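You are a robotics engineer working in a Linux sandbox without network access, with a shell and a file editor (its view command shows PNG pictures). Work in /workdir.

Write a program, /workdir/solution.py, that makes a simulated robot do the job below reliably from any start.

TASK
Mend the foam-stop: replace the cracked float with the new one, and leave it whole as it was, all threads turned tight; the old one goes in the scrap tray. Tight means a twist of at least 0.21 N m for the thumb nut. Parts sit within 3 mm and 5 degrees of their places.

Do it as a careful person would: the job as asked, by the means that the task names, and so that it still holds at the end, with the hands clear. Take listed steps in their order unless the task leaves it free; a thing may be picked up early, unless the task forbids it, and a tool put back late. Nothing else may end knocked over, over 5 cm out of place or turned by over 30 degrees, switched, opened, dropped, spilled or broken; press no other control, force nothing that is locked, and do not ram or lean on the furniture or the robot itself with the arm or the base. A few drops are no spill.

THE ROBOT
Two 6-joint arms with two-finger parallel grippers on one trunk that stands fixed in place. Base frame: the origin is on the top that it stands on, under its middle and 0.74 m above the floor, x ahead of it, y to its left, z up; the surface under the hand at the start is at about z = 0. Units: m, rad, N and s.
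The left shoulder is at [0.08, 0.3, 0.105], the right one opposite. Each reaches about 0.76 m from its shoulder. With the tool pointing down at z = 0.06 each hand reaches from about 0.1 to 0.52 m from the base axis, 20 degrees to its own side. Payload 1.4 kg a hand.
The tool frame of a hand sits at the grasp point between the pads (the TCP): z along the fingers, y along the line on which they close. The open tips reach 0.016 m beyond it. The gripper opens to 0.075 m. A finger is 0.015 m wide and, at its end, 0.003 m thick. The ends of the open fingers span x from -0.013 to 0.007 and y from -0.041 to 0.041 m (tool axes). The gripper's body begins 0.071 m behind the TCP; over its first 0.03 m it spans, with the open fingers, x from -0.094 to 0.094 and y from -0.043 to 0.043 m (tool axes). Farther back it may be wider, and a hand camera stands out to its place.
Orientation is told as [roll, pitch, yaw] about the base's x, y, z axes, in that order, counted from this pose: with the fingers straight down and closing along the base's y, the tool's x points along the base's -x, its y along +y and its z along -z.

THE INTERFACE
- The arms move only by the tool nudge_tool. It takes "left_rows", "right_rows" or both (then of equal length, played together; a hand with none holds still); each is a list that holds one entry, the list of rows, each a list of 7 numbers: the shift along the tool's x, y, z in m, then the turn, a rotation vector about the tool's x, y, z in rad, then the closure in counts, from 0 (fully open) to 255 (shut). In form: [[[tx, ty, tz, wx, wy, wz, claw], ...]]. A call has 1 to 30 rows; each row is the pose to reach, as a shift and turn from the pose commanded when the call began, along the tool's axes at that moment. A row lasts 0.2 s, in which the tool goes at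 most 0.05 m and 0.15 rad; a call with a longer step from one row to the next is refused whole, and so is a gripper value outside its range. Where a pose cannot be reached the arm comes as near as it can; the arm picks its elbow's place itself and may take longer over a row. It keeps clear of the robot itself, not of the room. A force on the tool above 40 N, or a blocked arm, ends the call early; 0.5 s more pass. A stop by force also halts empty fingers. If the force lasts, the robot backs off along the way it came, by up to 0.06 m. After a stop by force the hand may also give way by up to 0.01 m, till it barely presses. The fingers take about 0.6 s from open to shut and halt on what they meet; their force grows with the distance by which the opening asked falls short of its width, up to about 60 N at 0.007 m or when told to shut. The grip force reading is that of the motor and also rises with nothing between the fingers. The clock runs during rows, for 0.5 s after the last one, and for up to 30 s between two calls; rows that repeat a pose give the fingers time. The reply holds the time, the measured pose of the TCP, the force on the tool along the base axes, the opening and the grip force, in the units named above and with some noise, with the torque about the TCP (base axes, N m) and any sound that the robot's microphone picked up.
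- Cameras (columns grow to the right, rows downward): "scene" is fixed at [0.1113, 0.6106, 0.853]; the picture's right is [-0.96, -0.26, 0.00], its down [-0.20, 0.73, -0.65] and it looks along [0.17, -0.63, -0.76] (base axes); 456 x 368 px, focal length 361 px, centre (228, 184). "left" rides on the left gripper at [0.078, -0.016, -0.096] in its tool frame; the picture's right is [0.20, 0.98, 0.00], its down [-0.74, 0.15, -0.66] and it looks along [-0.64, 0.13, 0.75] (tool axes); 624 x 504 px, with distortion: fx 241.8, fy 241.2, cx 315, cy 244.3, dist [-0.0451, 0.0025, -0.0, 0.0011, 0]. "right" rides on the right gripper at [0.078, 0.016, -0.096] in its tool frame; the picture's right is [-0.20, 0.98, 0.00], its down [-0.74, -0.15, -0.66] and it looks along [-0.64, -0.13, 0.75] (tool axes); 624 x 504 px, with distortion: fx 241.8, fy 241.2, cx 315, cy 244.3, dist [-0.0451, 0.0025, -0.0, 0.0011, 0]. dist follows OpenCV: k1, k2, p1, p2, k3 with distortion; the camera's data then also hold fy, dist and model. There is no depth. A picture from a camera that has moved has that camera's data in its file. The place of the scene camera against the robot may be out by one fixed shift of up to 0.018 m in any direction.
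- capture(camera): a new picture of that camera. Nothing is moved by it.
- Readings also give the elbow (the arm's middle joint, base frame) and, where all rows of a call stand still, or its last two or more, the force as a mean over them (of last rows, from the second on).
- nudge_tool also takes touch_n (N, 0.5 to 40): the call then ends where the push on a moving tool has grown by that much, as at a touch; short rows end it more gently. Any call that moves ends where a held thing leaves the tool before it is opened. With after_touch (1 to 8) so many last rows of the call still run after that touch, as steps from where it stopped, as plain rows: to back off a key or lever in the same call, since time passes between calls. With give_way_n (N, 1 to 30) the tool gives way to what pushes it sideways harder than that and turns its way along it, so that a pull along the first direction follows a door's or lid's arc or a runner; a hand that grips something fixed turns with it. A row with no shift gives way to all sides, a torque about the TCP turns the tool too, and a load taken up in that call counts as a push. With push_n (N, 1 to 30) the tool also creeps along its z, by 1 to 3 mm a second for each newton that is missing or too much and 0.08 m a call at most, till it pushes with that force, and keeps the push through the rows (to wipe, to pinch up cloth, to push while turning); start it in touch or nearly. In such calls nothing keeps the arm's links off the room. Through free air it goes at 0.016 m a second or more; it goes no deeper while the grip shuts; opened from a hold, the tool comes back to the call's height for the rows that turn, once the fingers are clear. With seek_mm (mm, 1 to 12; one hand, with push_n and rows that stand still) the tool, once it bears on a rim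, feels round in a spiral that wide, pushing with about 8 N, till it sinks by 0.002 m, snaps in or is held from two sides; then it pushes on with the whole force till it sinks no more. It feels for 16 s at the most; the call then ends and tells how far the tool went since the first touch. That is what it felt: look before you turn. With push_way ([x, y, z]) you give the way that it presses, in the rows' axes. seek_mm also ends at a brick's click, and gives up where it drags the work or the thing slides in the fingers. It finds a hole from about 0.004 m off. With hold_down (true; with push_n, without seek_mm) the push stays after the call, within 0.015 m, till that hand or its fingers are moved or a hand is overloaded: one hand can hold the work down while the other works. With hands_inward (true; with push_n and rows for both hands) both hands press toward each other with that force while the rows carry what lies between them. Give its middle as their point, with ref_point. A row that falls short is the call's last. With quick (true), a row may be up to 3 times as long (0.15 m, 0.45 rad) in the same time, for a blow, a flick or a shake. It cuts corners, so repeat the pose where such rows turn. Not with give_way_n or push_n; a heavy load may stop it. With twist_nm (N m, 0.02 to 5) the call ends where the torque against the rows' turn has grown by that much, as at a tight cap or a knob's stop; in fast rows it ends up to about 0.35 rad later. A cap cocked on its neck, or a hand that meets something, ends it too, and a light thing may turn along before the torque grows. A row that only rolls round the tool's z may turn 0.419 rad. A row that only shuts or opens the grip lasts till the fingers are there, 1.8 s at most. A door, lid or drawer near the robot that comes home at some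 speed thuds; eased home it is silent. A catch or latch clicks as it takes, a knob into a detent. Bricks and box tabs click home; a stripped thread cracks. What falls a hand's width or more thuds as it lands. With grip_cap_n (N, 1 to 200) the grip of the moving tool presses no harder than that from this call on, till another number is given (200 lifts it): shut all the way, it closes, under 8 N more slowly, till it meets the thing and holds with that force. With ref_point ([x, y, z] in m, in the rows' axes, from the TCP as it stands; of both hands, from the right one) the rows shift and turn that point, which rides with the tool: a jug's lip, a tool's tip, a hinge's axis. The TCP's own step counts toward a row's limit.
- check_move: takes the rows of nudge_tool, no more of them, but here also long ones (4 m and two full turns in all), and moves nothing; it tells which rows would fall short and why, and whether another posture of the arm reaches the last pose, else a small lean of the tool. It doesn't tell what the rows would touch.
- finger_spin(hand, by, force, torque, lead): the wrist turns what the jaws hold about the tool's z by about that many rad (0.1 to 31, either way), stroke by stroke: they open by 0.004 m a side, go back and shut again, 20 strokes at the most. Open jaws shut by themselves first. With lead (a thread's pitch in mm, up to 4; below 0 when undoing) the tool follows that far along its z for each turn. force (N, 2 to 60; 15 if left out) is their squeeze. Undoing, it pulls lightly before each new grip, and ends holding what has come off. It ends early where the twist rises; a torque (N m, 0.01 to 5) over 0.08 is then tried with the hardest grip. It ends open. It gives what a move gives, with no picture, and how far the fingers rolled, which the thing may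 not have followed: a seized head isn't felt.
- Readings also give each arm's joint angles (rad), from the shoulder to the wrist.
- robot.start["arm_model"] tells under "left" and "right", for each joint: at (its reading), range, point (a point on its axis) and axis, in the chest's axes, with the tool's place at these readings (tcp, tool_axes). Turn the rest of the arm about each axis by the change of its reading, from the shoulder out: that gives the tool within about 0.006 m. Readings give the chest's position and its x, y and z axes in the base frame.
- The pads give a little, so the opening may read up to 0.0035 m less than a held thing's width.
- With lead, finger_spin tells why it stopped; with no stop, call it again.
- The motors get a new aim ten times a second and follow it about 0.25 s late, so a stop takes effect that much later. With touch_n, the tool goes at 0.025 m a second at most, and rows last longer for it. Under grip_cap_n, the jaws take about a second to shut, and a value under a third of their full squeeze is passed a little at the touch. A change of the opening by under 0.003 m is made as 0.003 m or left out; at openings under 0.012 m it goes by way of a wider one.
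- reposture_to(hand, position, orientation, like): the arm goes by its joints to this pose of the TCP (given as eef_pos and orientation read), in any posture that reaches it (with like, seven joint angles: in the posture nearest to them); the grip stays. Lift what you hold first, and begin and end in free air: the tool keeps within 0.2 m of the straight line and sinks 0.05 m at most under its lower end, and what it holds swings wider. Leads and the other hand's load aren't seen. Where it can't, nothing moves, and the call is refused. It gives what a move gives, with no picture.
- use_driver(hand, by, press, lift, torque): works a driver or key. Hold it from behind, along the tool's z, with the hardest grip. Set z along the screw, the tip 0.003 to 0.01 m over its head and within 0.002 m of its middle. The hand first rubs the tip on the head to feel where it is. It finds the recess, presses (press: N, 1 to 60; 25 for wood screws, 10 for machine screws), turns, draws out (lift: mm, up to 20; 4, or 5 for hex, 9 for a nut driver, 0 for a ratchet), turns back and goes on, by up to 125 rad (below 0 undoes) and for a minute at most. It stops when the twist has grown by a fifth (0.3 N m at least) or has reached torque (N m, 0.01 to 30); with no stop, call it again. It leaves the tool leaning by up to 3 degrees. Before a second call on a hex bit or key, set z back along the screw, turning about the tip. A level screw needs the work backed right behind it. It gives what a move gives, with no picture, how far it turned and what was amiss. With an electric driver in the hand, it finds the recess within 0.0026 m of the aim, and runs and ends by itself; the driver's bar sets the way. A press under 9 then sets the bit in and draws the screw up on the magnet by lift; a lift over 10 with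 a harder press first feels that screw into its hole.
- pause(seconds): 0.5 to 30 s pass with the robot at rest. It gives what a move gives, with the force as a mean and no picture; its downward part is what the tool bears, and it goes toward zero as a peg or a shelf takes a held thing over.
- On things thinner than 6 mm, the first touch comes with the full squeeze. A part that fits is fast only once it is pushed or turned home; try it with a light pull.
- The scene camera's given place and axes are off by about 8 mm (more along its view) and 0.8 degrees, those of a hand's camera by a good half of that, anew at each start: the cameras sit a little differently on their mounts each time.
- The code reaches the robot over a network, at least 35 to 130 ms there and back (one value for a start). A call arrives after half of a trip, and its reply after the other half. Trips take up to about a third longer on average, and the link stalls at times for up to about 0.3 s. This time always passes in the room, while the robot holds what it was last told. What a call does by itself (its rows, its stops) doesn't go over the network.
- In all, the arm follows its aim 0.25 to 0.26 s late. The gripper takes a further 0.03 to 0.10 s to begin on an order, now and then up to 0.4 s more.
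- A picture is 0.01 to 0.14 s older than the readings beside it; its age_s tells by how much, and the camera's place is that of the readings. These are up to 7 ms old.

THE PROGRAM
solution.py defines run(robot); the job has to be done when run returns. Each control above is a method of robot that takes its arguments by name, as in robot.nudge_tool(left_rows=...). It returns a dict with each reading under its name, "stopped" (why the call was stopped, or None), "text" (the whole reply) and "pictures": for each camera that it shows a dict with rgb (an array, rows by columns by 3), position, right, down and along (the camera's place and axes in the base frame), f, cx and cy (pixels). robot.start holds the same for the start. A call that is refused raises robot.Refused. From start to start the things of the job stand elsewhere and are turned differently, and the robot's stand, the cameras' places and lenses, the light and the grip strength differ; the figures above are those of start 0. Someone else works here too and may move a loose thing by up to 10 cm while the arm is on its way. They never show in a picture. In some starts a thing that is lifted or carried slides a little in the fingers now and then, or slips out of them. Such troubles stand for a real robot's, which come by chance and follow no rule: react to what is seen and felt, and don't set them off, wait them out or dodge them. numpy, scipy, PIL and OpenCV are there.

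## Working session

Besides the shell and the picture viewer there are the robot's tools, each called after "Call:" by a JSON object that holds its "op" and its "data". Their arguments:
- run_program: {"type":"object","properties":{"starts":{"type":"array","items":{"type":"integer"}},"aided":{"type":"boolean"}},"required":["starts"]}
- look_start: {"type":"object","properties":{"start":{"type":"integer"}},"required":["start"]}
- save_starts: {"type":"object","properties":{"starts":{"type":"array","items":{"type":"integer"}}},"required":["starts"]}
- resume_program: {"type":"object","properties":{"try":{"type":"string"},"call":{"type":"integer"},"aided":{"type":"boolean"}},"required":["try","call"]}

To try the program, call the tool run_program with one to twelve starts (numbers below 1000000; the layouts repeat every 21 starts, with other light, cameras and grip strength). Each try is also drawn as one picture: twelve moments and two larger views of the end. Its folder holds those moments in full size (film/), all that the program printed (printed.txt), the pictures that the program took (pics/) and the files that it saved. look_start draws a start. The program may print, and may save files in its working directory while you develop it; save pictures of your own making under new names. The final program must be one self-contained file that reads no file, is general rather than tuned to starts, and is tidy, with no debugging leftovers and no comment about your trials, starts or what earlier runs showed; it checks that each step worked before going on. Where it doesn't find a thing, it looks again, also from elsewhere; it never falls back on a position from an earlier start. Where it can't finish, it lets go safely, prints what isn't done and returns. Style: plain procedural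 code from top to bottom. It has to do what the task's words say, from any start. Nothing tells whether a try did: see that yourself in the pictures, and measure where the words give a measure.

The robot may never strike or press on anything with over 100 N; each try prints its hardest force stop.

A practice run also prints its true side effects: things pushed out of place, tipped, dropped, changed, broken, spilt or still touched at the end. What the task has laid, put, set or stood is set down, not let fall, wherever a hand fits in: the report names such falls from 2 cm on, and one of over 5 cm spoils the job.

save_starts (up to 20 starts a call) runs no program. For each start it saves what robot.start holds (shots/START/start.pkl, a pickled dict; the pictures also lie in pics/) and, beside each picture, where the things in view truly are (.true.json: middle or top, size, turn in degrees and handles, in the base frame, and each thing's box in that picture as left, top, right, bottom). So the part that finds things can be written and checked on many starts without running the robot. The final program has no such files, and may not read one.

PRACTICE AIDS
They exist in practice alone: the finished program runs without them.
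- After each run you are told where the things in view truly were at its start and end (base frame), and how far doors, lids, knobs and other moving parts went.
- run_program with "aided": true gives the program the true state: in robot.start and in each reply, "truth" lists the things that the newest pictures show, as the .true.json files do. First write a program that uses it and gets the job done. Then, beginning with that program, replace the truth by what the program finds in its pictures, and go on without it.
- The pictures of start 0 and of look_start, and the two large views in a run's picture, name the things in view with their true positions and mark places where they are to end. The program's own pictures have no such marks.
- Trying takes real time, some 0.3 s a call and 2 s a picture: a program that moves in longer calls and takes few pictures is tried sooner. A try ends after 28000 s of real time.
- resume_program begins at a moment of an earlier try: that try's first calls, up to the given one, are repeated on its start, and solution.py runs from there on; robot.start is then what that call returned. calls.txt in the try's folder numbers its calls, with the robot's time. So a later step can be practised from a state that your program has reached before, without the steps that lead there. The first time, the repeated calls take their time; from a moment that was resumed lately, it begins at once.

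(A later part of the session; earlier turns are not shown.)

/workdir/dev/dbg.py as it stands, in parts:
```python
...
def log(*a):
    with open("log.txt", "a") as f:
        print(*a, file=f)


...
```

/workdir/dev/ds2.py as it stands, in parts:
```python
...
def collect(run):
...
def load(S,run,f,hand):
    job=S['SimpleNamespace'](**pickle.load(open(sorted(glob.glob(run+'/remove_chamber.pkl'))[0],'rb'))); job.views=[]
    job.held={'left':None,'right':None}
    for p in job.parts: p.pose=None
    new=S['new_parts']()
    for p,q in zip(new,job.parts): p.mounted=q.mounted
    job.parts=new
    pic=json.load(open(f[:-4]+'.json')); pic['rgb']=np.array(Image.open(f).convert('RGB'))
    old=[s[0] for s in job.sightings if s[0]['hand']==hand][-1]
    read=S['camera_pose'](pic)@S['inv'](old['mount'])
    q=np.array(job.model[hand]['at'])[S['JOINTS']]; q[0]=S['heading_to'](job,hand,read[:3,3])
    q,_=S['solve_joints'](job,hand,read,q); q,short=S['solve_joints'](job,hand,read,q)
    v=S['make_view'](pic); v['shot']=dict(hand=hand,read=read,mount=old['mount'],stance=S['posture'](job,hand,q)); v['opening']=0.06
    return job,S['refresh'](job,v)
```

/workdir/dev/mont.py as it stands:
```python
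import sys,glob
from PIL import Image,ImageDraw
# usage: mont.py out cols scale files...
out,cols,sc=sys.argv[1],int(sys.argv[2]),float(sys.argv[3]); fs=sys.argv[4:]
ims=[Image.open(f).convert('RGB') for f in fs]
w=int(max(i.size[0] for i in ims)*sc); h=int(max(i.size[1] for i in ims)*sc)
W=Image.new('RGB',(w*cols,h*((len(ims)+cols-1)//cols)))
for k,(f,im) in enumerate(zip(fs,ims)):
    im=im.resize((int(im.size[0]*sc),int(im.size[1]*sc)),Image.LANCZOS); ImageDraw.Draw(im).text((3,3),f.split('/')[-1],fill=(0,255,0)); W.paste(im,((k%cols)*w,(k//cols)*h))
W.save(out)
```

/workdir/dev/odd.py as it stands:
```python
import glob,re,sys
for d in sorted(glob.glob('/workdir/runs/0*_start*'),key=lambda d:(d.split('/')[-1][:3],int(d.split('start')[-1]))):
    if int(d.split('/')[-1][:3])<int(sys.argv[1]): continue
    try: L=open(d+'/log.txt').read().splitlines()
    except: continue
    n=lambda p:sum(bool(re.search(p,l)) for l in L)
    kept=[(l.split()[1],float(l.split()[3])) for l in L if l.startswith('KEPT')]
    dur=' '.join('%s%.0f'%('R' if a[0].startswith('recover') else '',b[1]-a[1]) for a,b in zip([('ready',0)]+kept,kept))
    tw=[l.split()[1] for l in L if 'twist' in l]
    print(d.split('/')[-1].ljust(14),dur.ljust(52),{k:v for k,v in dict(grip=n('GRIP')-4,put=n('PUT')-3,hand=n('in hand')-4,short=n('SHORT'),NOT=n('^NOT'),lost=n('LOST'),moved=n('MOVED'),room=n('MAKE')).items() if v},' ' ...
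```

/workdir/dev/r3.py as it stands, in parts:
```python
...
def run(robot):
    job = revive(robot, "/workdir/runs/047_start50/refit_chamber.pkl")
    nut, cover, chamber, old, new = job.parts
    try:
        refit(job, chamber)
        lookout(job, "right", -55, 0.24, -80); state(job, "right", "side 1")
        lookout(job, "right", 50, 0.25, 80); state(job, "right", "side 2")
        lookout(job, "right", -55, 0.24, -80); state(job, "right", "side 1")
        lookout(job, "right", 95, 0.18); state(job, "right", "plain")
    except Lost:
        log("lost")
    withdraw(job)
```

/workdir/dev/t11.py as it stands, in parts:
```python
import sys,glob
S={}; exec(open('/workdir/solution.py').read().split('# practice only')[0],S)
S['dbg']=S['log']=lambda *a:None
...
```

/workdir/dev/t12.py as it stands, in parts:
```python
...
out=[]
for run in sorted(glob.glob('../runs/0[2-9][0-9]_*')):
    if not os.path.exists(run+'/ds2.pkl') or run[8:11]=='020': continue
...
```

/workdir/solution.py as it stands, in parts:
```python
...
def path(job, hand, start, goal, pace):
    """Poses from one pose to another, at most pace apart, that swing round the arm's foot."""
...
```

Call:
{"op": "run_program", "data": {"starts": [84,85,86,87,88,89,90,91,92,93,94,95], "aided": true}}

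```text
start 84: the program ran to its end; ended at 482 s after 294 calls; force stops 0; side effects: none; picture: runs/053_start84/film.png
truly, at the start (base frame, m): new float middle [0.405, -0.279, 0.02], turned 111.0 degrees; clear chamber middle [0.295, -0.152, 0.087], turned -90.0 degrees; chamber cover middle [0.295, -0.152, 0.136], turned -90.0 degrees; thumb nut middle [0.295, -0.152, 0.158], turned -90.0 degrees; cracked float middle [0.295, -0.152, 0.07], turned -90.0 degrees; scrap tray top [0.457, 0.327, 0.004], turned -115.0 degrees; scrap tray middle [0.457, 0.327, 0.015], turned -115.0 degrees; cup of pale blue paint middle [0.155, 0.128, 0.045], turned -78.0 degrees; leaflet middle [0.575, -0.016, 0.133], turned -103.0 degrees
truly, at the end (base frame, m): new float middle [0.295, -0.153, 0.07], turned 155.0 degrees; clear chamber middle [0.296, -0.152, 0.087], turned -90.0 degrees; chamber cover middle [0.296, -0.152, 0.136], turned -90.0 degrees; thumb nut middle [0.295, -0.152, 0.158], turned -70.0 degrees; cracked float middle [0.456, 0.329, 0.024], turned -22.0 degrees; scrap tray top [0.457, 0.327, 0.004], turned -115.0 degrees; scrap tray middle [0.457, 0.327, 0.015], turned -115.0 degrees; cup of pale blue paint middle [0.155, 0.128, 0.045], turned -78.0 degrees; leaflet middle [0.575, -0.016, 0.133], turned -103.0 degrees
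The thumb nut took 6.1 turns and a twist of 0.45 N m.
The new float is in, the thumb nut is tight and the old float is in the scrap tray.

start 85: the program ran to its end; ended at 489 s after 300 calls; force stops 0; side effects: none; picture: runs/053_start85/film.png
truly, at the start (base frame, m): new float middle [0.24, -0.324, 0.02], turned 42.0 degrees; clear chamber middle [0.295, -0.102, 0.087], turned -90.0 degrees; chamber cover middle [0.295, -0.102, 0.136], turned -90.0 degrees; thumb nut middle [0.295, -0.102, 0.158], turned -90.0 degrees; cracked float middle [0.295, -0.102, 0.07], turned -90.0 degrees; scrap tray top [0.379, 0.266, 0.004], turned -105.0 degrees; scrap tray middle [0.379, 0.266, 0.015], turned -105.0 degrees; leaflet middle [0.533, -0.103, 0.133], turned -88.0 degrees; cup of pale blue paint middle [0.155, 0.178, 0.045], turned -78.0 degrees
truly, at the end (base frame, m): new float middle [0.294, -0.103, 0.07], turned 120.0 degrees; clear chamber middle [0.295, -0.102, 0.087], turned -89.0 degrees; chamber cover middle [0.295, -0.103, 0.136], turned -73.0 degrees; thumb nut middle [0.295, -0.102, 0.158], turned -78.0 degrees; cracked float middle [0.382, 0.268, 0.024], turned -36.0 degrees; scrap tray top [0.379, 0.266, 0.004], turned -105.0 degrees; scrap tray middle [0.379, 0.266, 0.015], turned -105.0 degrees; cup of pale blue paint middle [0.155, 0.178, 0.045], turned -78.0 degrees; leaflet middle [0.533, -0.103, 0.133], turned -88.0 degrees
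The thumb nut took 6.0 turns and a twist of 0.37 N m.
The new float is in, the thumb nut is tight and the old float is in the scrap tray.

start 86: the program ran to its end; ended at 473 s after 302 calls; force stops 0; side effects: none; picture: runs/053_start86/film.png
truly, at the start (base frame, m): new float middle [0.363, -0.302, 0.02], turned 174.0 degrees; clear chamber middle [0.295, -0.152, 0.087], turned -90.0 degrees; chamber cover middle [0.295, -0.152, 0.136], turned -90.0 degrees; thumb nut middle [0.295, -0.152, 0.158], turned -90.0 degrees; cracked float middle [0.295, -0.152, 0.07], turned -90.0 degrees; scrap tray top [0.365, 0.315, 0.004], turned -61.0 degrees; scrap tray middle [0.365, 0.315, 0.015], turned -61.0 degrees; leaflet middle [0.534, -0.163, 0.133], turned -83.0 degrees; cup of pale blue paint middle [0.155, 0.128, 0.045], turned -78.0 degrees
truly, at the end (base frame, m): new float middle [0.294, -0.152, 0.07], turned -154.0 degrees; clear chamber middle [0.295, -0.152, 0.087], turned -90.0 degrees; chamber cover middle [0.295, -0.151, 0.136], turned -86.0 degrees; thumb nut middle [0.295, -0.152, 0.158], turned -113.0 degrees; cracked float middle [0.372, 0.318, 0.024], turned -14.0 degrees; scrap tray top [0.365, 0.315, 0.004], turned -61.0 degrees; scrap tray middle [0.365, 0.315, 0.015], turned -61.0 degrees; cup of pale blue paint middle [0.155, 0.128, 0.045], turned -78.0 degrees; leaflet middle [0.534, -0.163, 0.133], turned -83.0 degrees
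The thumb nut took 6.0 turns and a twist of 0.38 N m.
The new float is in, the thumb nut is tight and the old float is in the scrap tray.

start 87: the program ran to its end; ended at 624 s after 414 calls; force stops 0; side effects: none; picture: runs/053_start87/film.png
truly, at the start (base frame, m): new float middle [0.208, -0.21, 0.02], turned 101.0 degrees; clear chamber middle [0.295, -0.152, 0.087], turned -90.0 degrees; chamber cover middle [0.295, -0.152, 0.136], turned -90.0 degrees; thumb nut middle [0.295, -0.152, 0.158], turned -90.0 degrees; cracked float middle [0.295, -0.152, 0.07], turned -90.0 degrees; scrap tray top [0.437, 0.336, 0.004], turned -76.0 degrees; scrap tray middle [0.437, 0.336, 0.015], turned -76.0 degrees; leaflet middle [0.546, -0.156, 0.133], turned -78.0 degrees; cup of pale blue paint middle [0.155, 0.128, 0.045], turned -78.0 degrees
truly, at the end (base frame, m): new float middle [0.295, -0.152, 0.07], turned 118.0 degrees; clear chamber middle [0.296, -0.152, 0.087], turned -92.0 degrees; chamber cover middle [0.295, -0.151, 0.136], turned -91.0 degrees; thumb nut middle [0.295, -0.152, 0.158], turned -53.0 degrees; cracked float middle [0.428, 0.33, 0.024], turned -22.0 degrees; scrap tray top [0.437, 0.336, 0.004], turned -76.0 degrees; scrap tray middle [0.437, 0.336, 0.015], turned -76.0 degrees; cup of pale blue paint middle [0.155, 0.128, 0.045], turned -78.0 degrees; leaflet middle [0.546, -0.156, 0.133], turned -78.0 degrees
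The thumb nut has left the fingers.
The thumb nut has left the fingers.
The thumb nut has left the fingers.
The thumb nut took 6.1 turns and a twist of 0.37 N m.
The new float is in, the thumb nut is tight and the old float is in the scrap tray.

start 88: the program ran to its end; ended at 367 s after 198 calls; force stops 0; side effects: none; picture: runs/053_start88/film.png
truly, at the start (base frame, m): new float middle [0.3, -0.364, 0.02], turned 73.0 degrees; clear chamber middle [0.295, -0.152, 0.087], turned -90.0 degrees; chamber cover middle [0.295, -0.152, 0.136], turned -90.0 degrees; thumb nut middle [0.295, -0.152, 0.158], turned -90.0 degrees; cracked float middle [0.295, -0.152, 0.07], turned -90.0 degrees; scrap tray top [0.354, 0.353, 0.004], turned -92.0 degrees; scrap tray middle [0.354, 0.353, 0.015], turned -92.0 degrees; leaflet middle [0.489, -0.011, 0.133], turned -84.0 degrees; cup of pale blue paint middle [0.155, 0.128, 0.045], turned -78.0 degrees
truly, at the end (base frame, m): new float middle [0.3, -0.364, 0.02], turned 73.0 degrees; clear chamber middle [0.355, -0.284, 0.045], turned -120.0 degrees; chamber cover middle [0.3, -0.471, 0.012], turned -158.0 degrees; thumb nut middle [0.189, -0.494, 0.01], turned -119.0 degrees; cracked float middle [0.295, -0.152, 0.07], turned -90.0 degrees; scrap tray top [0.354, 0.353, 0.004], turned -92.0 degrees; scrap tray middle [0.354, 0.353, 0.015], turned -92.0 degrees; cup of pale blue paint middle [0.155, 0.128, 0.045], turned -78.0 degrees; leaflet middle [0.489, -0.011, 0.133], turned -84.0 degrees
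Stopped: the chamber wasn't found.
Not done: remove the chamber, scrap the old float, refit the new float, refit the chamber, refit the cover, fasten the thumb nut.

start 89: the program ran to its end; ended at 513 s after 321 calls; force stops 0; side effects: none; picture: runs/053_start89/film.png
truly, at the start (base frame, m): new float middle [0.282, -0.24, 0.02], turned 80.0 degrees; clear chamber middle [0.295, -0.102, 0.087], turned -90.0 degrees; chamber cover middle [0.295, -0.102, 0.136], turned -90.0 degrees; thumb nut middle [0.295, -0.102, 0.158], turned -90.0 degrees; cracked float middle [0.295, -0.102, 0.07], turned -90.0 degrees; scrap tray top [0.431, 0.332, 0.004], turned -93.0 degrees; scrap tray middle [0.431, 0.332, 0.015], turned -93.0 degrees; leaflet middle [0.573, -0.162, 0.133], turned -82.0 degrees; cup of pale blue paint middle [0.155, 0.178, 0.045], turned -78.0 degrees
truly, at the end (base frame, m): new float middle [0.295, -0.102, 0.07], turned 106.0 degrees; clear chamber middle [0.294, -0.102, 0.087], turned -110.0 degrees; chamber cover middle [0.295, -0.102, 0.136], turned -113.0 degrees; thumb nut middle [0.295, -0.102, 0.158], turned -77.0 degrees; cracked float middle [0.434, 0.334, 0.024], turned -28.0 degrees; scrap tray top [0.431, 0.332, 0.004], turned -93.0 degrees; scrap tray middle [0.431, 0.332, 0.015], turned -93.0 degrees; cup of pale blue paint middle [0.155, 0.178, 0.045], turned -78.0 degrees; leaflet middle [0.573, -0.162, 0.133], turned -82.0 degrees
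The thumb nut took 5.8 turns and a twist of 0.38 N m.
The new float is in, the thumb nut is tight and the old float is in the scrap tray.

start 90: the program ran to its end; ended at 494 s after 301 calls; force stops 0; side effects: none; picture: runs/053_start90/film.png
truly, at the start (base frame, m): new float middle [0.31, -0.034, 0.02], turned -97.0 degrees; clear chamber middle [0.295, -0.152, 0.087], turned -90.0 degrees; chamber cover middle [0.295, -0.152, 0.136], turned -90.0 degrees; thumb nut middle [0.295, -0.152, 0.158], turned -90.0 degrees; cracked float middle [0.295, -0.152, 0.07], turned -90.0 degrees; scrap tray top [0.425, 0.316, 0.004], turned -57.0 degrees; scrap tray middle [0.425, 0.316, 0.015], turned -57.0 degrees; leaflet middle [0.558, -0.14, 0.133], turned -100.0 degrees; cup of pale blue paint middle [0.155, 0.128, 0.045], turned -78.0 degrees
truly, at the end (base frame, m): new float middle [0.295, -0.152, 0.07], turned -98.0 degrees; clear chamber middle [0.295, -0.153, 0.087], turned -88.0 degrees; chamber cover middle [0.294, -0.152, 0.136], turned -76.0 degrees; thumb nut middle [0.295, -0.152, 0.158], turned -80.0 degrees; cracked float middle [0.425, 0.319, 0.024], turned -24.0 degrees; scrap tray top [0.425, 0.316, 0.004], turned -57.0 degrees; scrap tray middle [0.425, 0.316, 0.015], turned -57.0 degrees; cup of pale blue paint middle [0.155, 0.128, 0.045], turned -78.0 degrees; leaflet middle [0.558, -0.14, 0.133], turned -100.0 degrees
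The thumb nut took 6.1 turns and a twist of 0.46 N m.
The new float is in, the thumb nut is tight and the old float is in the scrap tray.

start 91: the program ran to its end; ended at 529 s after 311 calls; force stops 0; side effects: none; picture: runs/053_start91/film.png
truly, at the start (base frame, m): new float middle [0.163, -0.421, 0.02], turned -44.0 degrees; clear chamber middle [0.295, -0.152, 0.087], turned -90.0 degrees; chamber cover middle [0.295, -0.152, 0.136], turned -90.0 degrees; thumb nut middle [0.295, -0.152, 0.158], turned -90.0 degrees; cracked float middle [0.295, -0.152, 0.07], turned -90.0 degrees; scrap tray top [0.427, 0.248, 0.004], turned -110.0 degrees; scrap tray middle [0.427, 0.248, 0.015], turned -110.0 degrees; leaflet middle [0.561, -0.25, 0.133], turned -74.0 degrees; cup of pale blue paint middle [0.155, 0.128, 0.045], turned -78.0 degrees
truly, at the end (base frame, m): new float middle [0.295, -0.151, 0.07], turned 69.0 degrees; clear chamber middle [0.295, -0.151, 0.087], turned -87.0 degrees; chamber cover middle [0.295, -0.152, 0.136], turned -55.0 degrees; thumb nut middle [0.295, -0.152, 0.158], turned -77.0 degrees; cracked float middle [0.426, 0.249, 0.024], turned -36.0 degrees; scrap tray top [0.427, 0.248, 0.004], turned -110.0 degrees; scrap tray middle [0.427, 0.248, 0.015], turned -110.0 degrees; cup of pale blue paint middle [0.155, 0.128, 0.045], turned -78.0 degrees; leaflet middle [0.561, -0.25, 0.133], turned -74.0 degrees
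The thumb nut took 6.1 turns and a twist of 0.41 N m.
The new float is in, the thumb nut is tight and the old float is in the scrap tray.

start 92: the program ran to its end; ended at 499 s after 318 calls; force stops 0; side effects: none; picture: runs/053_start92/film.png
truly, at the start (base frame, m): new float middle [0.234, -0.341, 0.02], turned -135.0 degrees; clear chamber middle [0.295, -0.152, 0.087], turned -90.0 degrees; chamber cover middle [0.295, -0.152, 0.136], turned -90.0 degrees; thumb nut middle [0.295, -0.152, 0.158], turned -90.0 degrees; cracked float middle [0.295, -0.152, 0.07], turned -90.0 degrees; scrap tray top [0.417, 0.241, 0.004], turned -61.0 degrees; scrap tray middle [0.417, 0.241, 0.015], turned -61.0 degrees; leaflet middle [0.498, -0.121, 0.133], turned -75.0 degrees; cup of pale blue paint middle [0.155, 0.128, 0.045], turned -78.0 degrees
truly, at the end (base frame, m): new float middle [0.295, -0.152, 0.07], turned -59.0 degrees; clear chamber middle [0.296, -0.152, 0.087], turned -91.0 degrees; chamber cover middle [0.296, -0.152, 0.136], turned -90.0 degrees; thumb nut middle [0.295, -0.152, 0.158], turned -67.0 degrees; cracked float middle [0.417, 0.244, 0.024], turned -36.0 degrees; scrap tray top [0.417, 0.241, 0.004], turned -61.0 degrees; scrap tray middle [0.417, 0.241, 0.015], turned -61.0 degrees; cup of pale blue paint middle [0.155, 0.128, 0.045], turned -78.0 degrees; leaflet middle [0.498, -0.121, 0.133], turned -75.0 degrees
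The thumb nut has left the fingers.
The chamber has left the fingers.
The thumb nut took 6.1 turns and a twist of 0.40 N m.
The new float is in, the thumb nut is tight and the old float is in the scrap tray.

start 93: the program ran to its end; ended at 484 s after 299 calls; force stops 0; side effects: none; picture: runs/053_start93/film.png
truly, at the start (base frame, m): new float middle [0.219, -0.28, 0.02], turned -73.0 degrees; clear chamber middle [0.295, -0.152, 0.087], turned -90.0 degrees; chamber cover middle [0.295, -0.152, 0.136], turned -90.0 degrees; thumb nut middle [0.295, -0.152, 0.158], turned -90.0 degrees; cracked float middle [0.295, -0.152, 0.07], turned -90.0 degrees; scrap tray top [0.338, 0.245, 0.004], turned -70.0 degrees; scrap tray middle [0.338, 0.245, 0.015], turned -70.0 degrees; cup of pale blue paint middle [0.155, 0.128, 0.045], turned -78.0 degrees; leaflet middle [0.564, -0.004, 0.133], turned -90.0 degrees
truly, at the end (base frame, m): new float middle [0.295, -0.152, 0.07], turned -15.0 degrees; clear chamber middle [0.294, -0.152, 0.087], turned -94.0 degrees; chamber cover middle [0.294, -0.152, 0.136], turned -83.0 degrees; thumb nut middle [0.295, -0.152, 0.158], turned -86.0 degrees; cracked float middle [0.342, 0.245, 0.024], turned -38.0 degrees; scrap tray top [0.338, 0.245, 0.004], turned -70.0 degrees; scrap tray middle [0.338, 0.245, 0.015], turned -70.0 degrees; cup of pale blue paint middle [0.155, 0.128, 0.045], turned -78.0 degrees; leaflet middle [0.564, -0.004, 0.133], turned -90.0 degrees
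The thumb nut took 6.1 turns and a twist of 0.38 N m.
The new float is in, the thumb nut is tight and the old float is in the scrap tray.

start 94: the program ran to its end; ended at 517 s after 311 calls; force stops 0; side effects: none; picture: runs/053_start94/film.png
truly, at the start (base frame, m): new float middle [0.307, -0.311, 0.02], turned 169.0 degrees; clear chamber middle [0.245, -0.152, 0.087], turned -90.0 degrees; chamber cover middle [0.245, -0.152, 0.136], turned -90.0 degrees; thumb nut middle [0.245, -0.152, 0.158], turned -90.0 degrees; cracked float middle [0.245, -0.152, 0.07], turned -90.0 degrees; scrap tray top [0.36, 0.306, 0.004], turned -54.0 degrees; scrap tray middle [0.36, 0.306, 0.015], turned -54.0 degrees; leaflet middle [0.53, -0.052, 0.133], turned -94.0 degrees; cup of pale blue paint middle [0.105, 0.128, 0.045], turned -78.0 degrees
truly, at the end (base frame, m): new float middle [0.244, -0.153, 0.07], turned -150.0 degrees; clear chamber middle [0.246, -0.152, 0.087], turned -90.0 degrees; chamber cover middle [0.245, -0.152, 0.136], turned -133.0 degrees; thumb nut middle [0.245, -0.152, 0.158], turned -81.0 degrees; cracked float middle [0.36, 0.307, 0.024], turned -20.0 degrees; scrap tray top [0.36, 0.306, 0.004], turned -54.0 degrees; scrap tray middle [0.36, 0.306, 0.015], turned -54.0 degrees; cup of pale blue paint middle [0.105, 0.128, 0.045], turned -78.0 degrees; leaflet middle [0.53, -0.052, 0.133], turned -94.0 degrees
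The thumb nut took 6.1 turns and a twist of 0.37 N m.
The new float is in, the thumb nut is tight and the old float is in the scrap tray.

start 95: the program ran to its end; ended at 512 s after 309 calls; force stops 0; side effects: none; picture: runs/053_start95/film.png
truly, at the start (base frame, m): new float middle [0.259, -0.266, 0.02], turned 111.0 degrees; clear chamber middle [0.295, -0.152, 0.087], turned -90.0 degrees; chamber cover middle [0.295, -0.152, 0.136], turned -90.0 degrees; thumb nut middle [0.295, -0.152, 0.158], turned -90.0 degrees; cracked float middle [0.295, -0.152, 0.07], turned -90.0 degrees; scrap tray top [0.385, 0.231, 0.004], turned -109.0 degrees; scrap tray middle [0.385, 0.231, 0.015], turned -109.0 degrees; cup of pale blue paint middle [0.155, 0.128, 0.045], turned -78.0 degrees; leaflet middle [0.614, -0.012, 0.133], turned -92.0 degrees
truly, at the end (base frame, m): new float middle [0.296, -0.152, 0.07], turned 157.0 degrees; clear chamber middle [0.295, -0.152, 0.087], turned -92.0 degrees; chamber cover middle [0.295, -0.153, 0.136], turned -89.0 degrees; thumb nut middle [0.295, -0.152, 0.158], turned -98.0 degrees; cracked float middle [0.385, 0.23, 0.024], turned -39.0 degrees; scrap tray top [0.385, 0.231, 0.004], turned -109.0 degrees; scrap tray middle [0.385, 0.231, 0.015], turned -109.0 degrees; cup of pale blue paint middle [0.155, 0.128, 0.045], turned -78.0 degrees
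The thumb nut took 6.1 turns and a twist of 0.49 N m.
The new float is in, the thumb nut is tight and the old float is in the scrap tray.
```

```bash
cd /workdir/dev; python3 odd.py 053; awk '/KEPT remove_chamber/,0' ../runs/053_start88/log.txt | cut -c1-170 | head -60; R=../runs/053_start88; python3 mont.py /tmp/m88.png 3 0.6 $(ls $R/d*_chamber.jpg | head -6)
```

```text
053_start84    41 114 24 26 39 33 28 27                             {} -0.02 0.05 0.01 0.02 0.12 0.16 0.20 0.23 0.25 0.45
053_start85    42 119 25 28 37 32 29 28                             {} 0.04 0.08 0.10 0.07 0.19 0.23 0.27 0.36 0.37
053_start86    40 113 25 29 38 30 28 26                             {} 0.02 0.04 0.12 0.10 0.14 0.20 0.23 0.30 0.38
053_start87    42 111 R9 0 21 34 40 62 27 25 13 R10 76 R9           {'grip': 6, 'put': 4, 'lost': 3} 0.13 0.11 0.16 0.23 0.22 0.28 0.37
053_start88    41 115 24 181                                        {'grip': -4, 'hand': -4, 'short': 3} 
053_start89    43 118 27 28 37 33 29 27                             {} 0.03 -0.01 0.03 0.01 -0.01 -0.04 -0.03 0.00 -0.01 0.02 0.02 -0.01 -0.00 -0.07 -0.00 -0.01 0.05 0.06 0.08 0.12 0.18 0.22 0.27 0.34 0.38
053_start90    42 118 27 27 39 36 27 27                             {} 0.03 0.03 0.07 0.10 0.16 0.16 0.19 0.30 0.27 0.46
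053_start91    75 119 26 28 38 34 27 26                             {} -0.00 0.01 0.03 0.06 0.13 0.19 0.22 0.21 0.28 0.25 0.32 0.41
053_start92    39 108 R9 0 23 14 R5 22 38 31 26 26                  {'hand': 1, 'lost': 2} 0.05 0.12 0.14 0.24 0.23 0.30 0.35 0.40
053_start93    40 113 24 27 37 32 26 27                             {} 0.02 0.01 0.04 0.07 0.11 0.14 0.15 0.26 0.27 0.38
053_start94    42 124 25 28 39 32 30 27                             {'hand': 1} -0.00 -0.00 0.01 0.07 0.06 0.08 0.14 0.17 0.22 0.29 0.34 0.37
053_start95    43 130 25 29 38 32 28 27                             {} -0.05 0.01 0.09 0.17 0.16 0.17 0.28 0.33 0.33 0.49
KEPT remove_chamber t 179.9
  fit 33 unit [(0.83, 150)]
t=191 shut on chamber right [ 294.89 -152.01  120.41] tilt 25.0 y_z -0.1 open 0.0517 grip 23.4 F [-0.5, -1.1, -0.2] M [-0.01, -0.03, -0.01] None
t=197 feel 253.3 right [ 294.5  -152.47  250.51] tilt 24.8 y_z 0.0 open 0.0517 grip 23.5 F [-0.4, -0.6, -0.6] M [0.01, 0.01, 0.04] None
     TRUE clear chamber [0.293, -0.152, 0.213] yaw -91.0 tilt 0
     check [ 352.   -284.64   78.65] [ 0.42  0.02 -0.91] 4 every row is in reach
t=197 PUT chamber [ 354.5  -284.66    0.  ] z [ 0.42  0.02 -0.91]
     bare [ 354.5  -284.66    0.  ] 0.4984025559105431 1.0 0.0 0.0017312521
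t=205 feel 74.7 right [ 352.94 -285.13   81.58] tilt 25.2 y_z -0.0 open 0.0517 grip 24.1 F [-0.1, 0.3, -0.2] M [0.02, 0.01, 0.0] stopped in row 7 (right hand): the force 
t=206 feel 74.7 right [ 352.83 -285.14   81.38] tilt 25.2 y_z -0.0 open 0.0517 grip 23.5 F [-0.7, 1.2, 0.7] M [-0.01, 0.0, 0.03] stopped in row 2 (right hand): the force 
  fit 34 chamber [(0.3, 20)]
  fit 35 chamber [(0.45, 34)]
  fit 36 chamber [(0.59, 39)]
  fit 37 chamber [(0.46, 36)]
  fit 38 chamber [(0.24, 19)]
  fit 39 chamber [(0.32, 25)]
  fit 40 chamber [(0.63, 24)]
  fit 41 chamber [(0.36, 27)]
  fit 42 chamber [(0.23, 18)]
  fit 43 chamber [(0.36, 28)]
  fit 44 chamber [(0.75, 39)]
  fit 45 chamber [(0.41, 31)]
  fit 46 chamber [(0.5, 39)]
  fit 47 chamber [(0.44, 32)]
  fit 48 chamber [(0.28, 21)]
  fit 49 chamber [(0.44, 32)]
  fit 50 chamber [(0.73, 57)]
  fit 51 chamber [(0.77, 60)]
  sighted chamber [  -9.15 -311.4     0.  ] [ 5.84 90.  ] 0.60
     TRUE clear chamber [0.355, -0.284, 0.045] yaw -120.0 tilt 0
t=329 SHORT of [ 22.86 -28.01 210.  ] left [ 29.59  -9.55 208.44] tilt 12.1 y_z 1.1 open 0.0749 grip 0.0 F [2.1, 2.3, 0.2] M [0.12, -0.01, -0.05] None
     TEXT []
  fit 52 chamber [(0.76, 59)]
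  sighted chamber [ 356.29 -299.04    0.  ] [0. 0.] 0.58
     TRUE clear chamber [0.355, -0.284, 0.045] yaw -120.0 tilt 0
t=338 SHORT of [299.9 299.9 200. ] left [296.62 273.57 184.47] tilt 16.9 y_z -1.6 open 0.0749 grip 0.1 F [1.0, -0.3, 1.2] M [-0.01, 0.04, -0.04] None
     TEXT []
  fit 53 chamber [(0.35, 27)]
  fit 54 chamber [(0.38, 30)]
  fit 55 chamber [(0.51, 38)]
  fit 56 chamber [(0.33, 25)]
  fit 57 chamber [(0.49, 32)]
  fit 58 chamber [(0.36, 28)]
Traceback (most recent call last):
  File "solution.py", line 1848, in run
    do(job, part)
    ~~^^^^^^^^^^^
  File "solution.py", line 1690, in remove
    put_down(job, "right", 0.0, polar(job, "right", part.aside, 0.235))
    ~~~~~~~~^^^^^^^^^^^^^^^^^^^^^^^^^^^^^^^^^^^^^^^^^^^^^^^^^^^^^^^^^^^
  File "solution.py", line 1506, in put_down
    return find_part(job, part, p, [survey(job, hand)])
  File "solution.py", line 1272, in find_part
    raise GiveUp("the %s wasn't found" % part.name)
<run_path>.GiveUp: the chamber wasn't found

     TEXT []
KEPT failed t 361.0
scene [('new float', [0.3, -0.364, 0.02], 0), ('clear chamber', [0.355, -0.284, 0.045], 0), ('chamber cover', [0.3, -0.471, 0.012], 0), ('thumb nut', [0.189, -0.494, 0.01
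right [('new float', [0.3, -0.364, 0.02], 0), ('clear chamber', [0.355, -0.284, 0.045], 0), ('chamber cover', [0.3, -0.471, 0.012], 0), ('thumb nut', [0.189, -0.494, 0.01
```

View /tmp/m88.png

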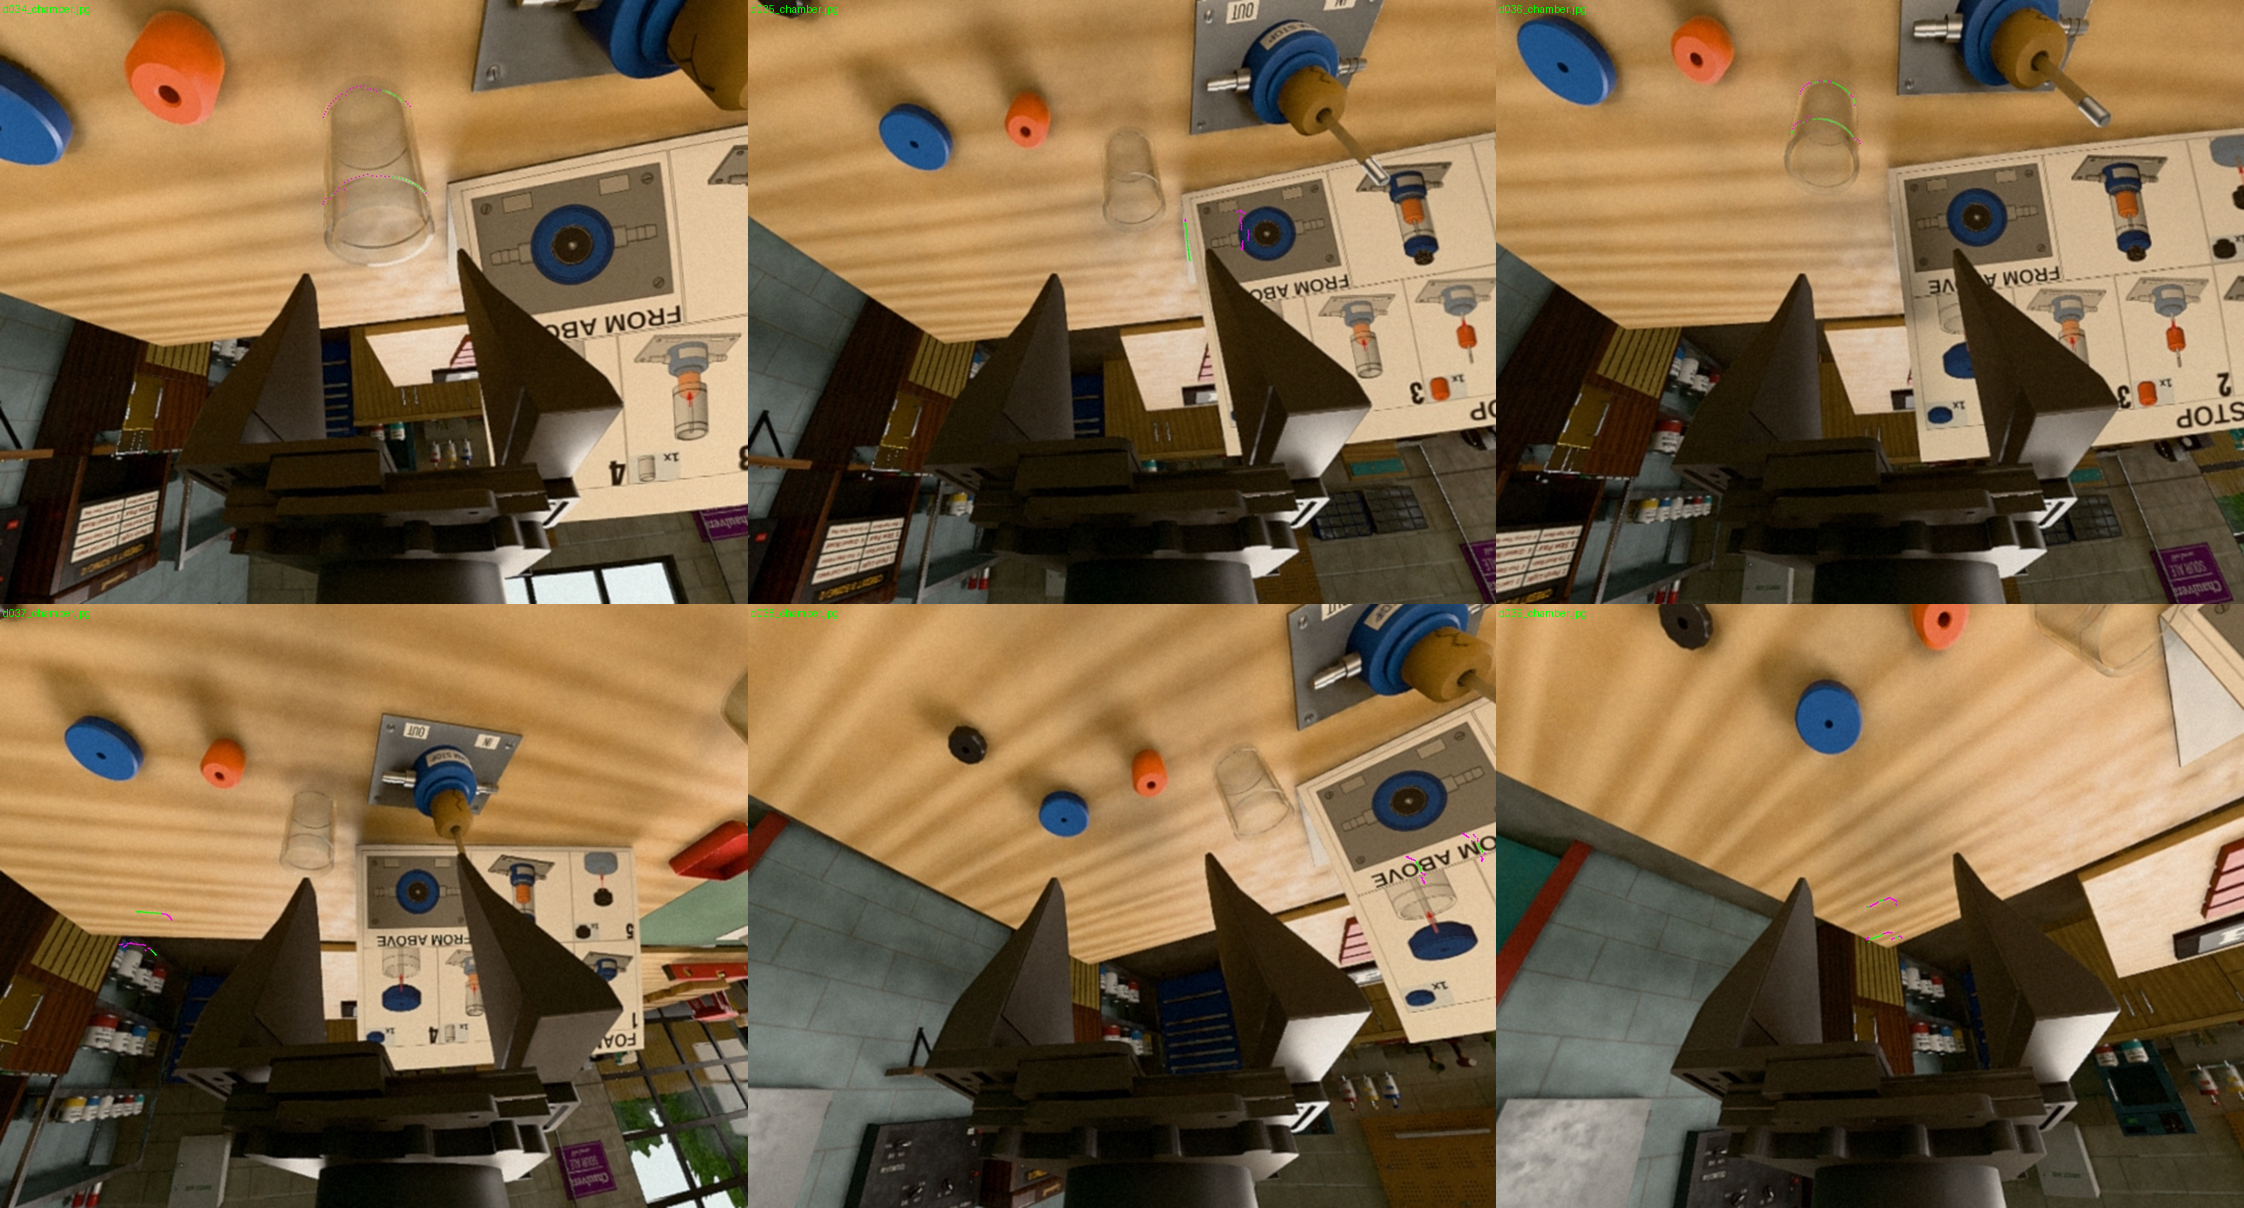

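```bash
cd /workdir/dev; cat > c2.py <<'EOF'
import sys,glob,os,cv2,numpy as np
from PIL import Image
def orig(run,n):
    fs=sorted(glob.glob(run+'/pics/*right.png')+glob.glob(run+'/pics/*left.png'))
    th=np.array([np.array(Image.open(f).convert('RGB').resize((124,100)),float) for f in fs])
    h=Image.open(glob.glob(run+'/d%03d_*.jpg'%n)[0])
    return fs[np.abs(th-np.array(h.resize((124,100)),float)).mean((1,2,3)).argmin()]
if __name__=='__main__':
    rows=[]
    for run,n,x0,y0 in [('../runs/053_start88',34,220,40),('../runs/053_start88',35,220,40),('../runs/053_start88',36,180,20),('../runs/053_start84',32,220,40)]:
        f=orig(run,n); print(f)
        im=np.array(Image.open(f).convert('RGB')).astype(np.float32)[y0:y0+200,x0:x0+200]
        s=cv2.GaussianBlur(im,(0,0),1.0); r,g,b=s[...,0],s[...,1],s[...,2]
        def norm(m):
            lo,hi=np.percentile(m,[2,98]); print('  range %.2f %.2f'%(lo,hi)); return np.dstack([np.clip((m-lo)/(hi-lo),0,1)*255]*3)
        rows.append(np.hstack([im,norm(np.log(b+20)),norm(np.log(r+8)),norm(-np.log((r+8)/(b+8))),norm(-np.log((r+8)/(g+8))),norm(np.log(b+8)-1.7*np.log(r+8))]))
    Image.fromarray(cv2.resize(np.vstack(rows),None,fx=1.7,fy=1.7,interpolation=cv2.INTER_CUBIC).clip(0,255).astype(np.uint8)).save('/tmp/c2.png')
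EOF
python3 c2.py; ls ../runs/053_start84/d*chamber*
```

```text
../runs/053_start88/pics/162_right.png
  range 4.13 5.27
  range 4.63 5.47
  range -1.07 -0.20
  range -0.33 -0.08
  range -4.61 -3.75
../runs/053_start88/pics/164_right.png
  range 3.34 5.12
  range 4.01 5.41
  range -1.41 -0.17
  range -0.72 -0.06
  range -5.08 -3.41
../runs/053_start88/pics/166_right.png
  range 4.06 4.99
  range 4.44 5.36
  range -1.05 -0.21
  range -0.36 -0.08
  range -4.62 -3.47
../runs/053_start84/pics/168_left.png
  range 3.01 5.22
  range 4.16 5.57
  range -2.74 -0.22
  range -1.88 -0.03
  range -6.26 -3.86
../runs/053_start84/d030_chamber.jpg
../runs/053_start84/d039_chamber.jpg
../runs/053_start84/d041_held_chamber.jpg
../runs/053_start84/d043_seated_chamber.jpg
```

View /tmp/c2.png

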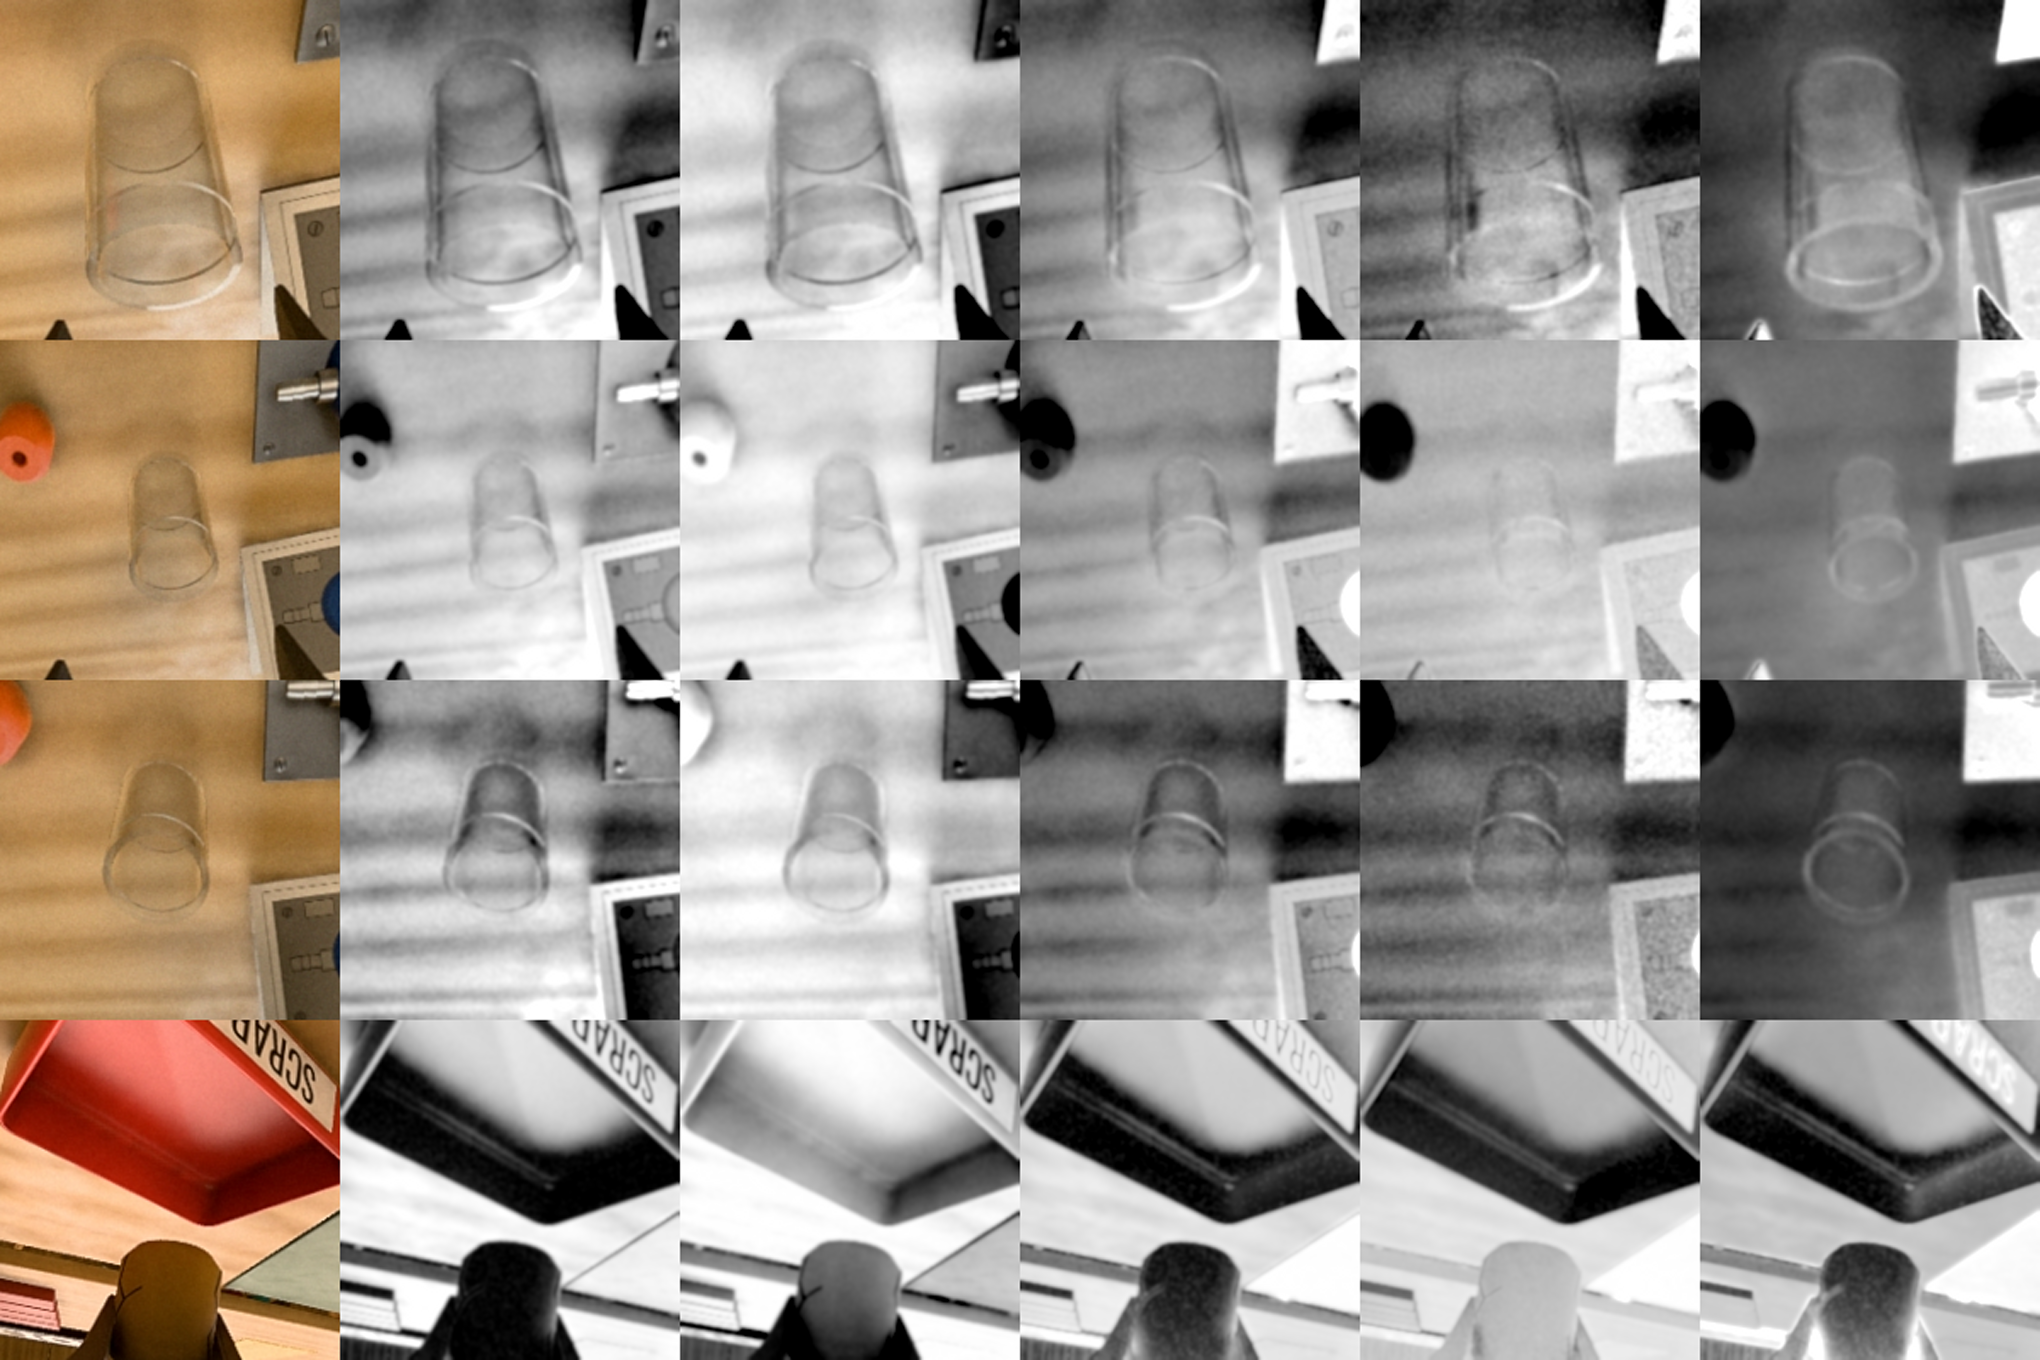

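```bash
cd /workdir/dev; nproc; free -g | head -2; df -h /tmp | tail -1; cat > ds4.py <<'EOF'
# labelled views of the chamber on the table (and views with it mounted) -> /tmp/ch/index.pkl
import sys,glob,os,re,pickle
from multiprocessing import Pool
S={}; exec(open('/workdir/solution.py').read().split('# practice only')[0],S)
S['dbg']=S['log']=lambda *a:None
from ds2 import *
def one(run):
    if not os.path.exists(run+'/remove_chamber.pkl') or not os.path.exists(run+'/log.txt'): return []
    try: seen=[s for s in collect(run) if s[3]=='chamber']
    except Exception as e: return []
    fs=sorted(glob.glob(run+'/pics/*right.png')+glob.glob(run+'/pics/*left.png'),key=lambda f:int(os.path.basename(f).split('_')[0]))
    out={}
    for s in seen: out[s[1]]=(s[4],s[5],s[6],True)
    for a,b in zip(seen,seen[1:]):
        if np.linalg.norm(a[4]-b[4])<0.002 and abs(a[6]-b[6])<3:
            for f in fs[fs.index(a[1])+1:fs.index(b[1])]: out.setdefault(f,(a[4],a[5],a[6],False))
    if run.endswith('053_start88'):
        for f in fs[fs.index(run+'/pics/162_right.png'):]: out[f]=(np.array([.355,-.284,.045]),-120,0,f.endswith('162_right.png'))
    if run.endswith('047_start50'):
        i=fs.index([s[1] for s in seen if abs(s[4][0]-.226)<.002][0])
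        for f in fs[i-9:i]: out[f]=(np.array([.226,-.292,.045]),-120,0,False)
    res=[(run,f,*v) for f,v in out.items()]
    first=min([fs.index(f) for f in out],default=len(fs))
    res+=[(run,f,None,0,0,False) for f in fs[2:max(2,min(first-6,24)):5]]
    return res
if __name__=='__main__':
    runs=[r for r in sorted(glob.glob('../runs/0[2-9][0-9]_*')) if r[8:11]!='020']
    with Pool(4) as p: L=sum(p.map(one,runs),[])
    os.makedirs('/tmp/ch',exist_ok=True); pickle.dump(L,open('/tmp/ch/index.pkl','wb'))
    print(len(L),sum(l[2] is None for l in L),sum(l[5] for l in L),sum(l[2] is not None and 20<l[4]<160 for l in L),len({l[0] for l in L}))
EOF
OMP_NUM_THREADS=1 timeout 550 python3 ds4.py
```

```text
2
               total        used        free      shared  buff/cache   available
Mem:               3           0           3           0           0           3
/dev/vda        252G  9.3G   72G  12% /
1300 333 282 81 103
```

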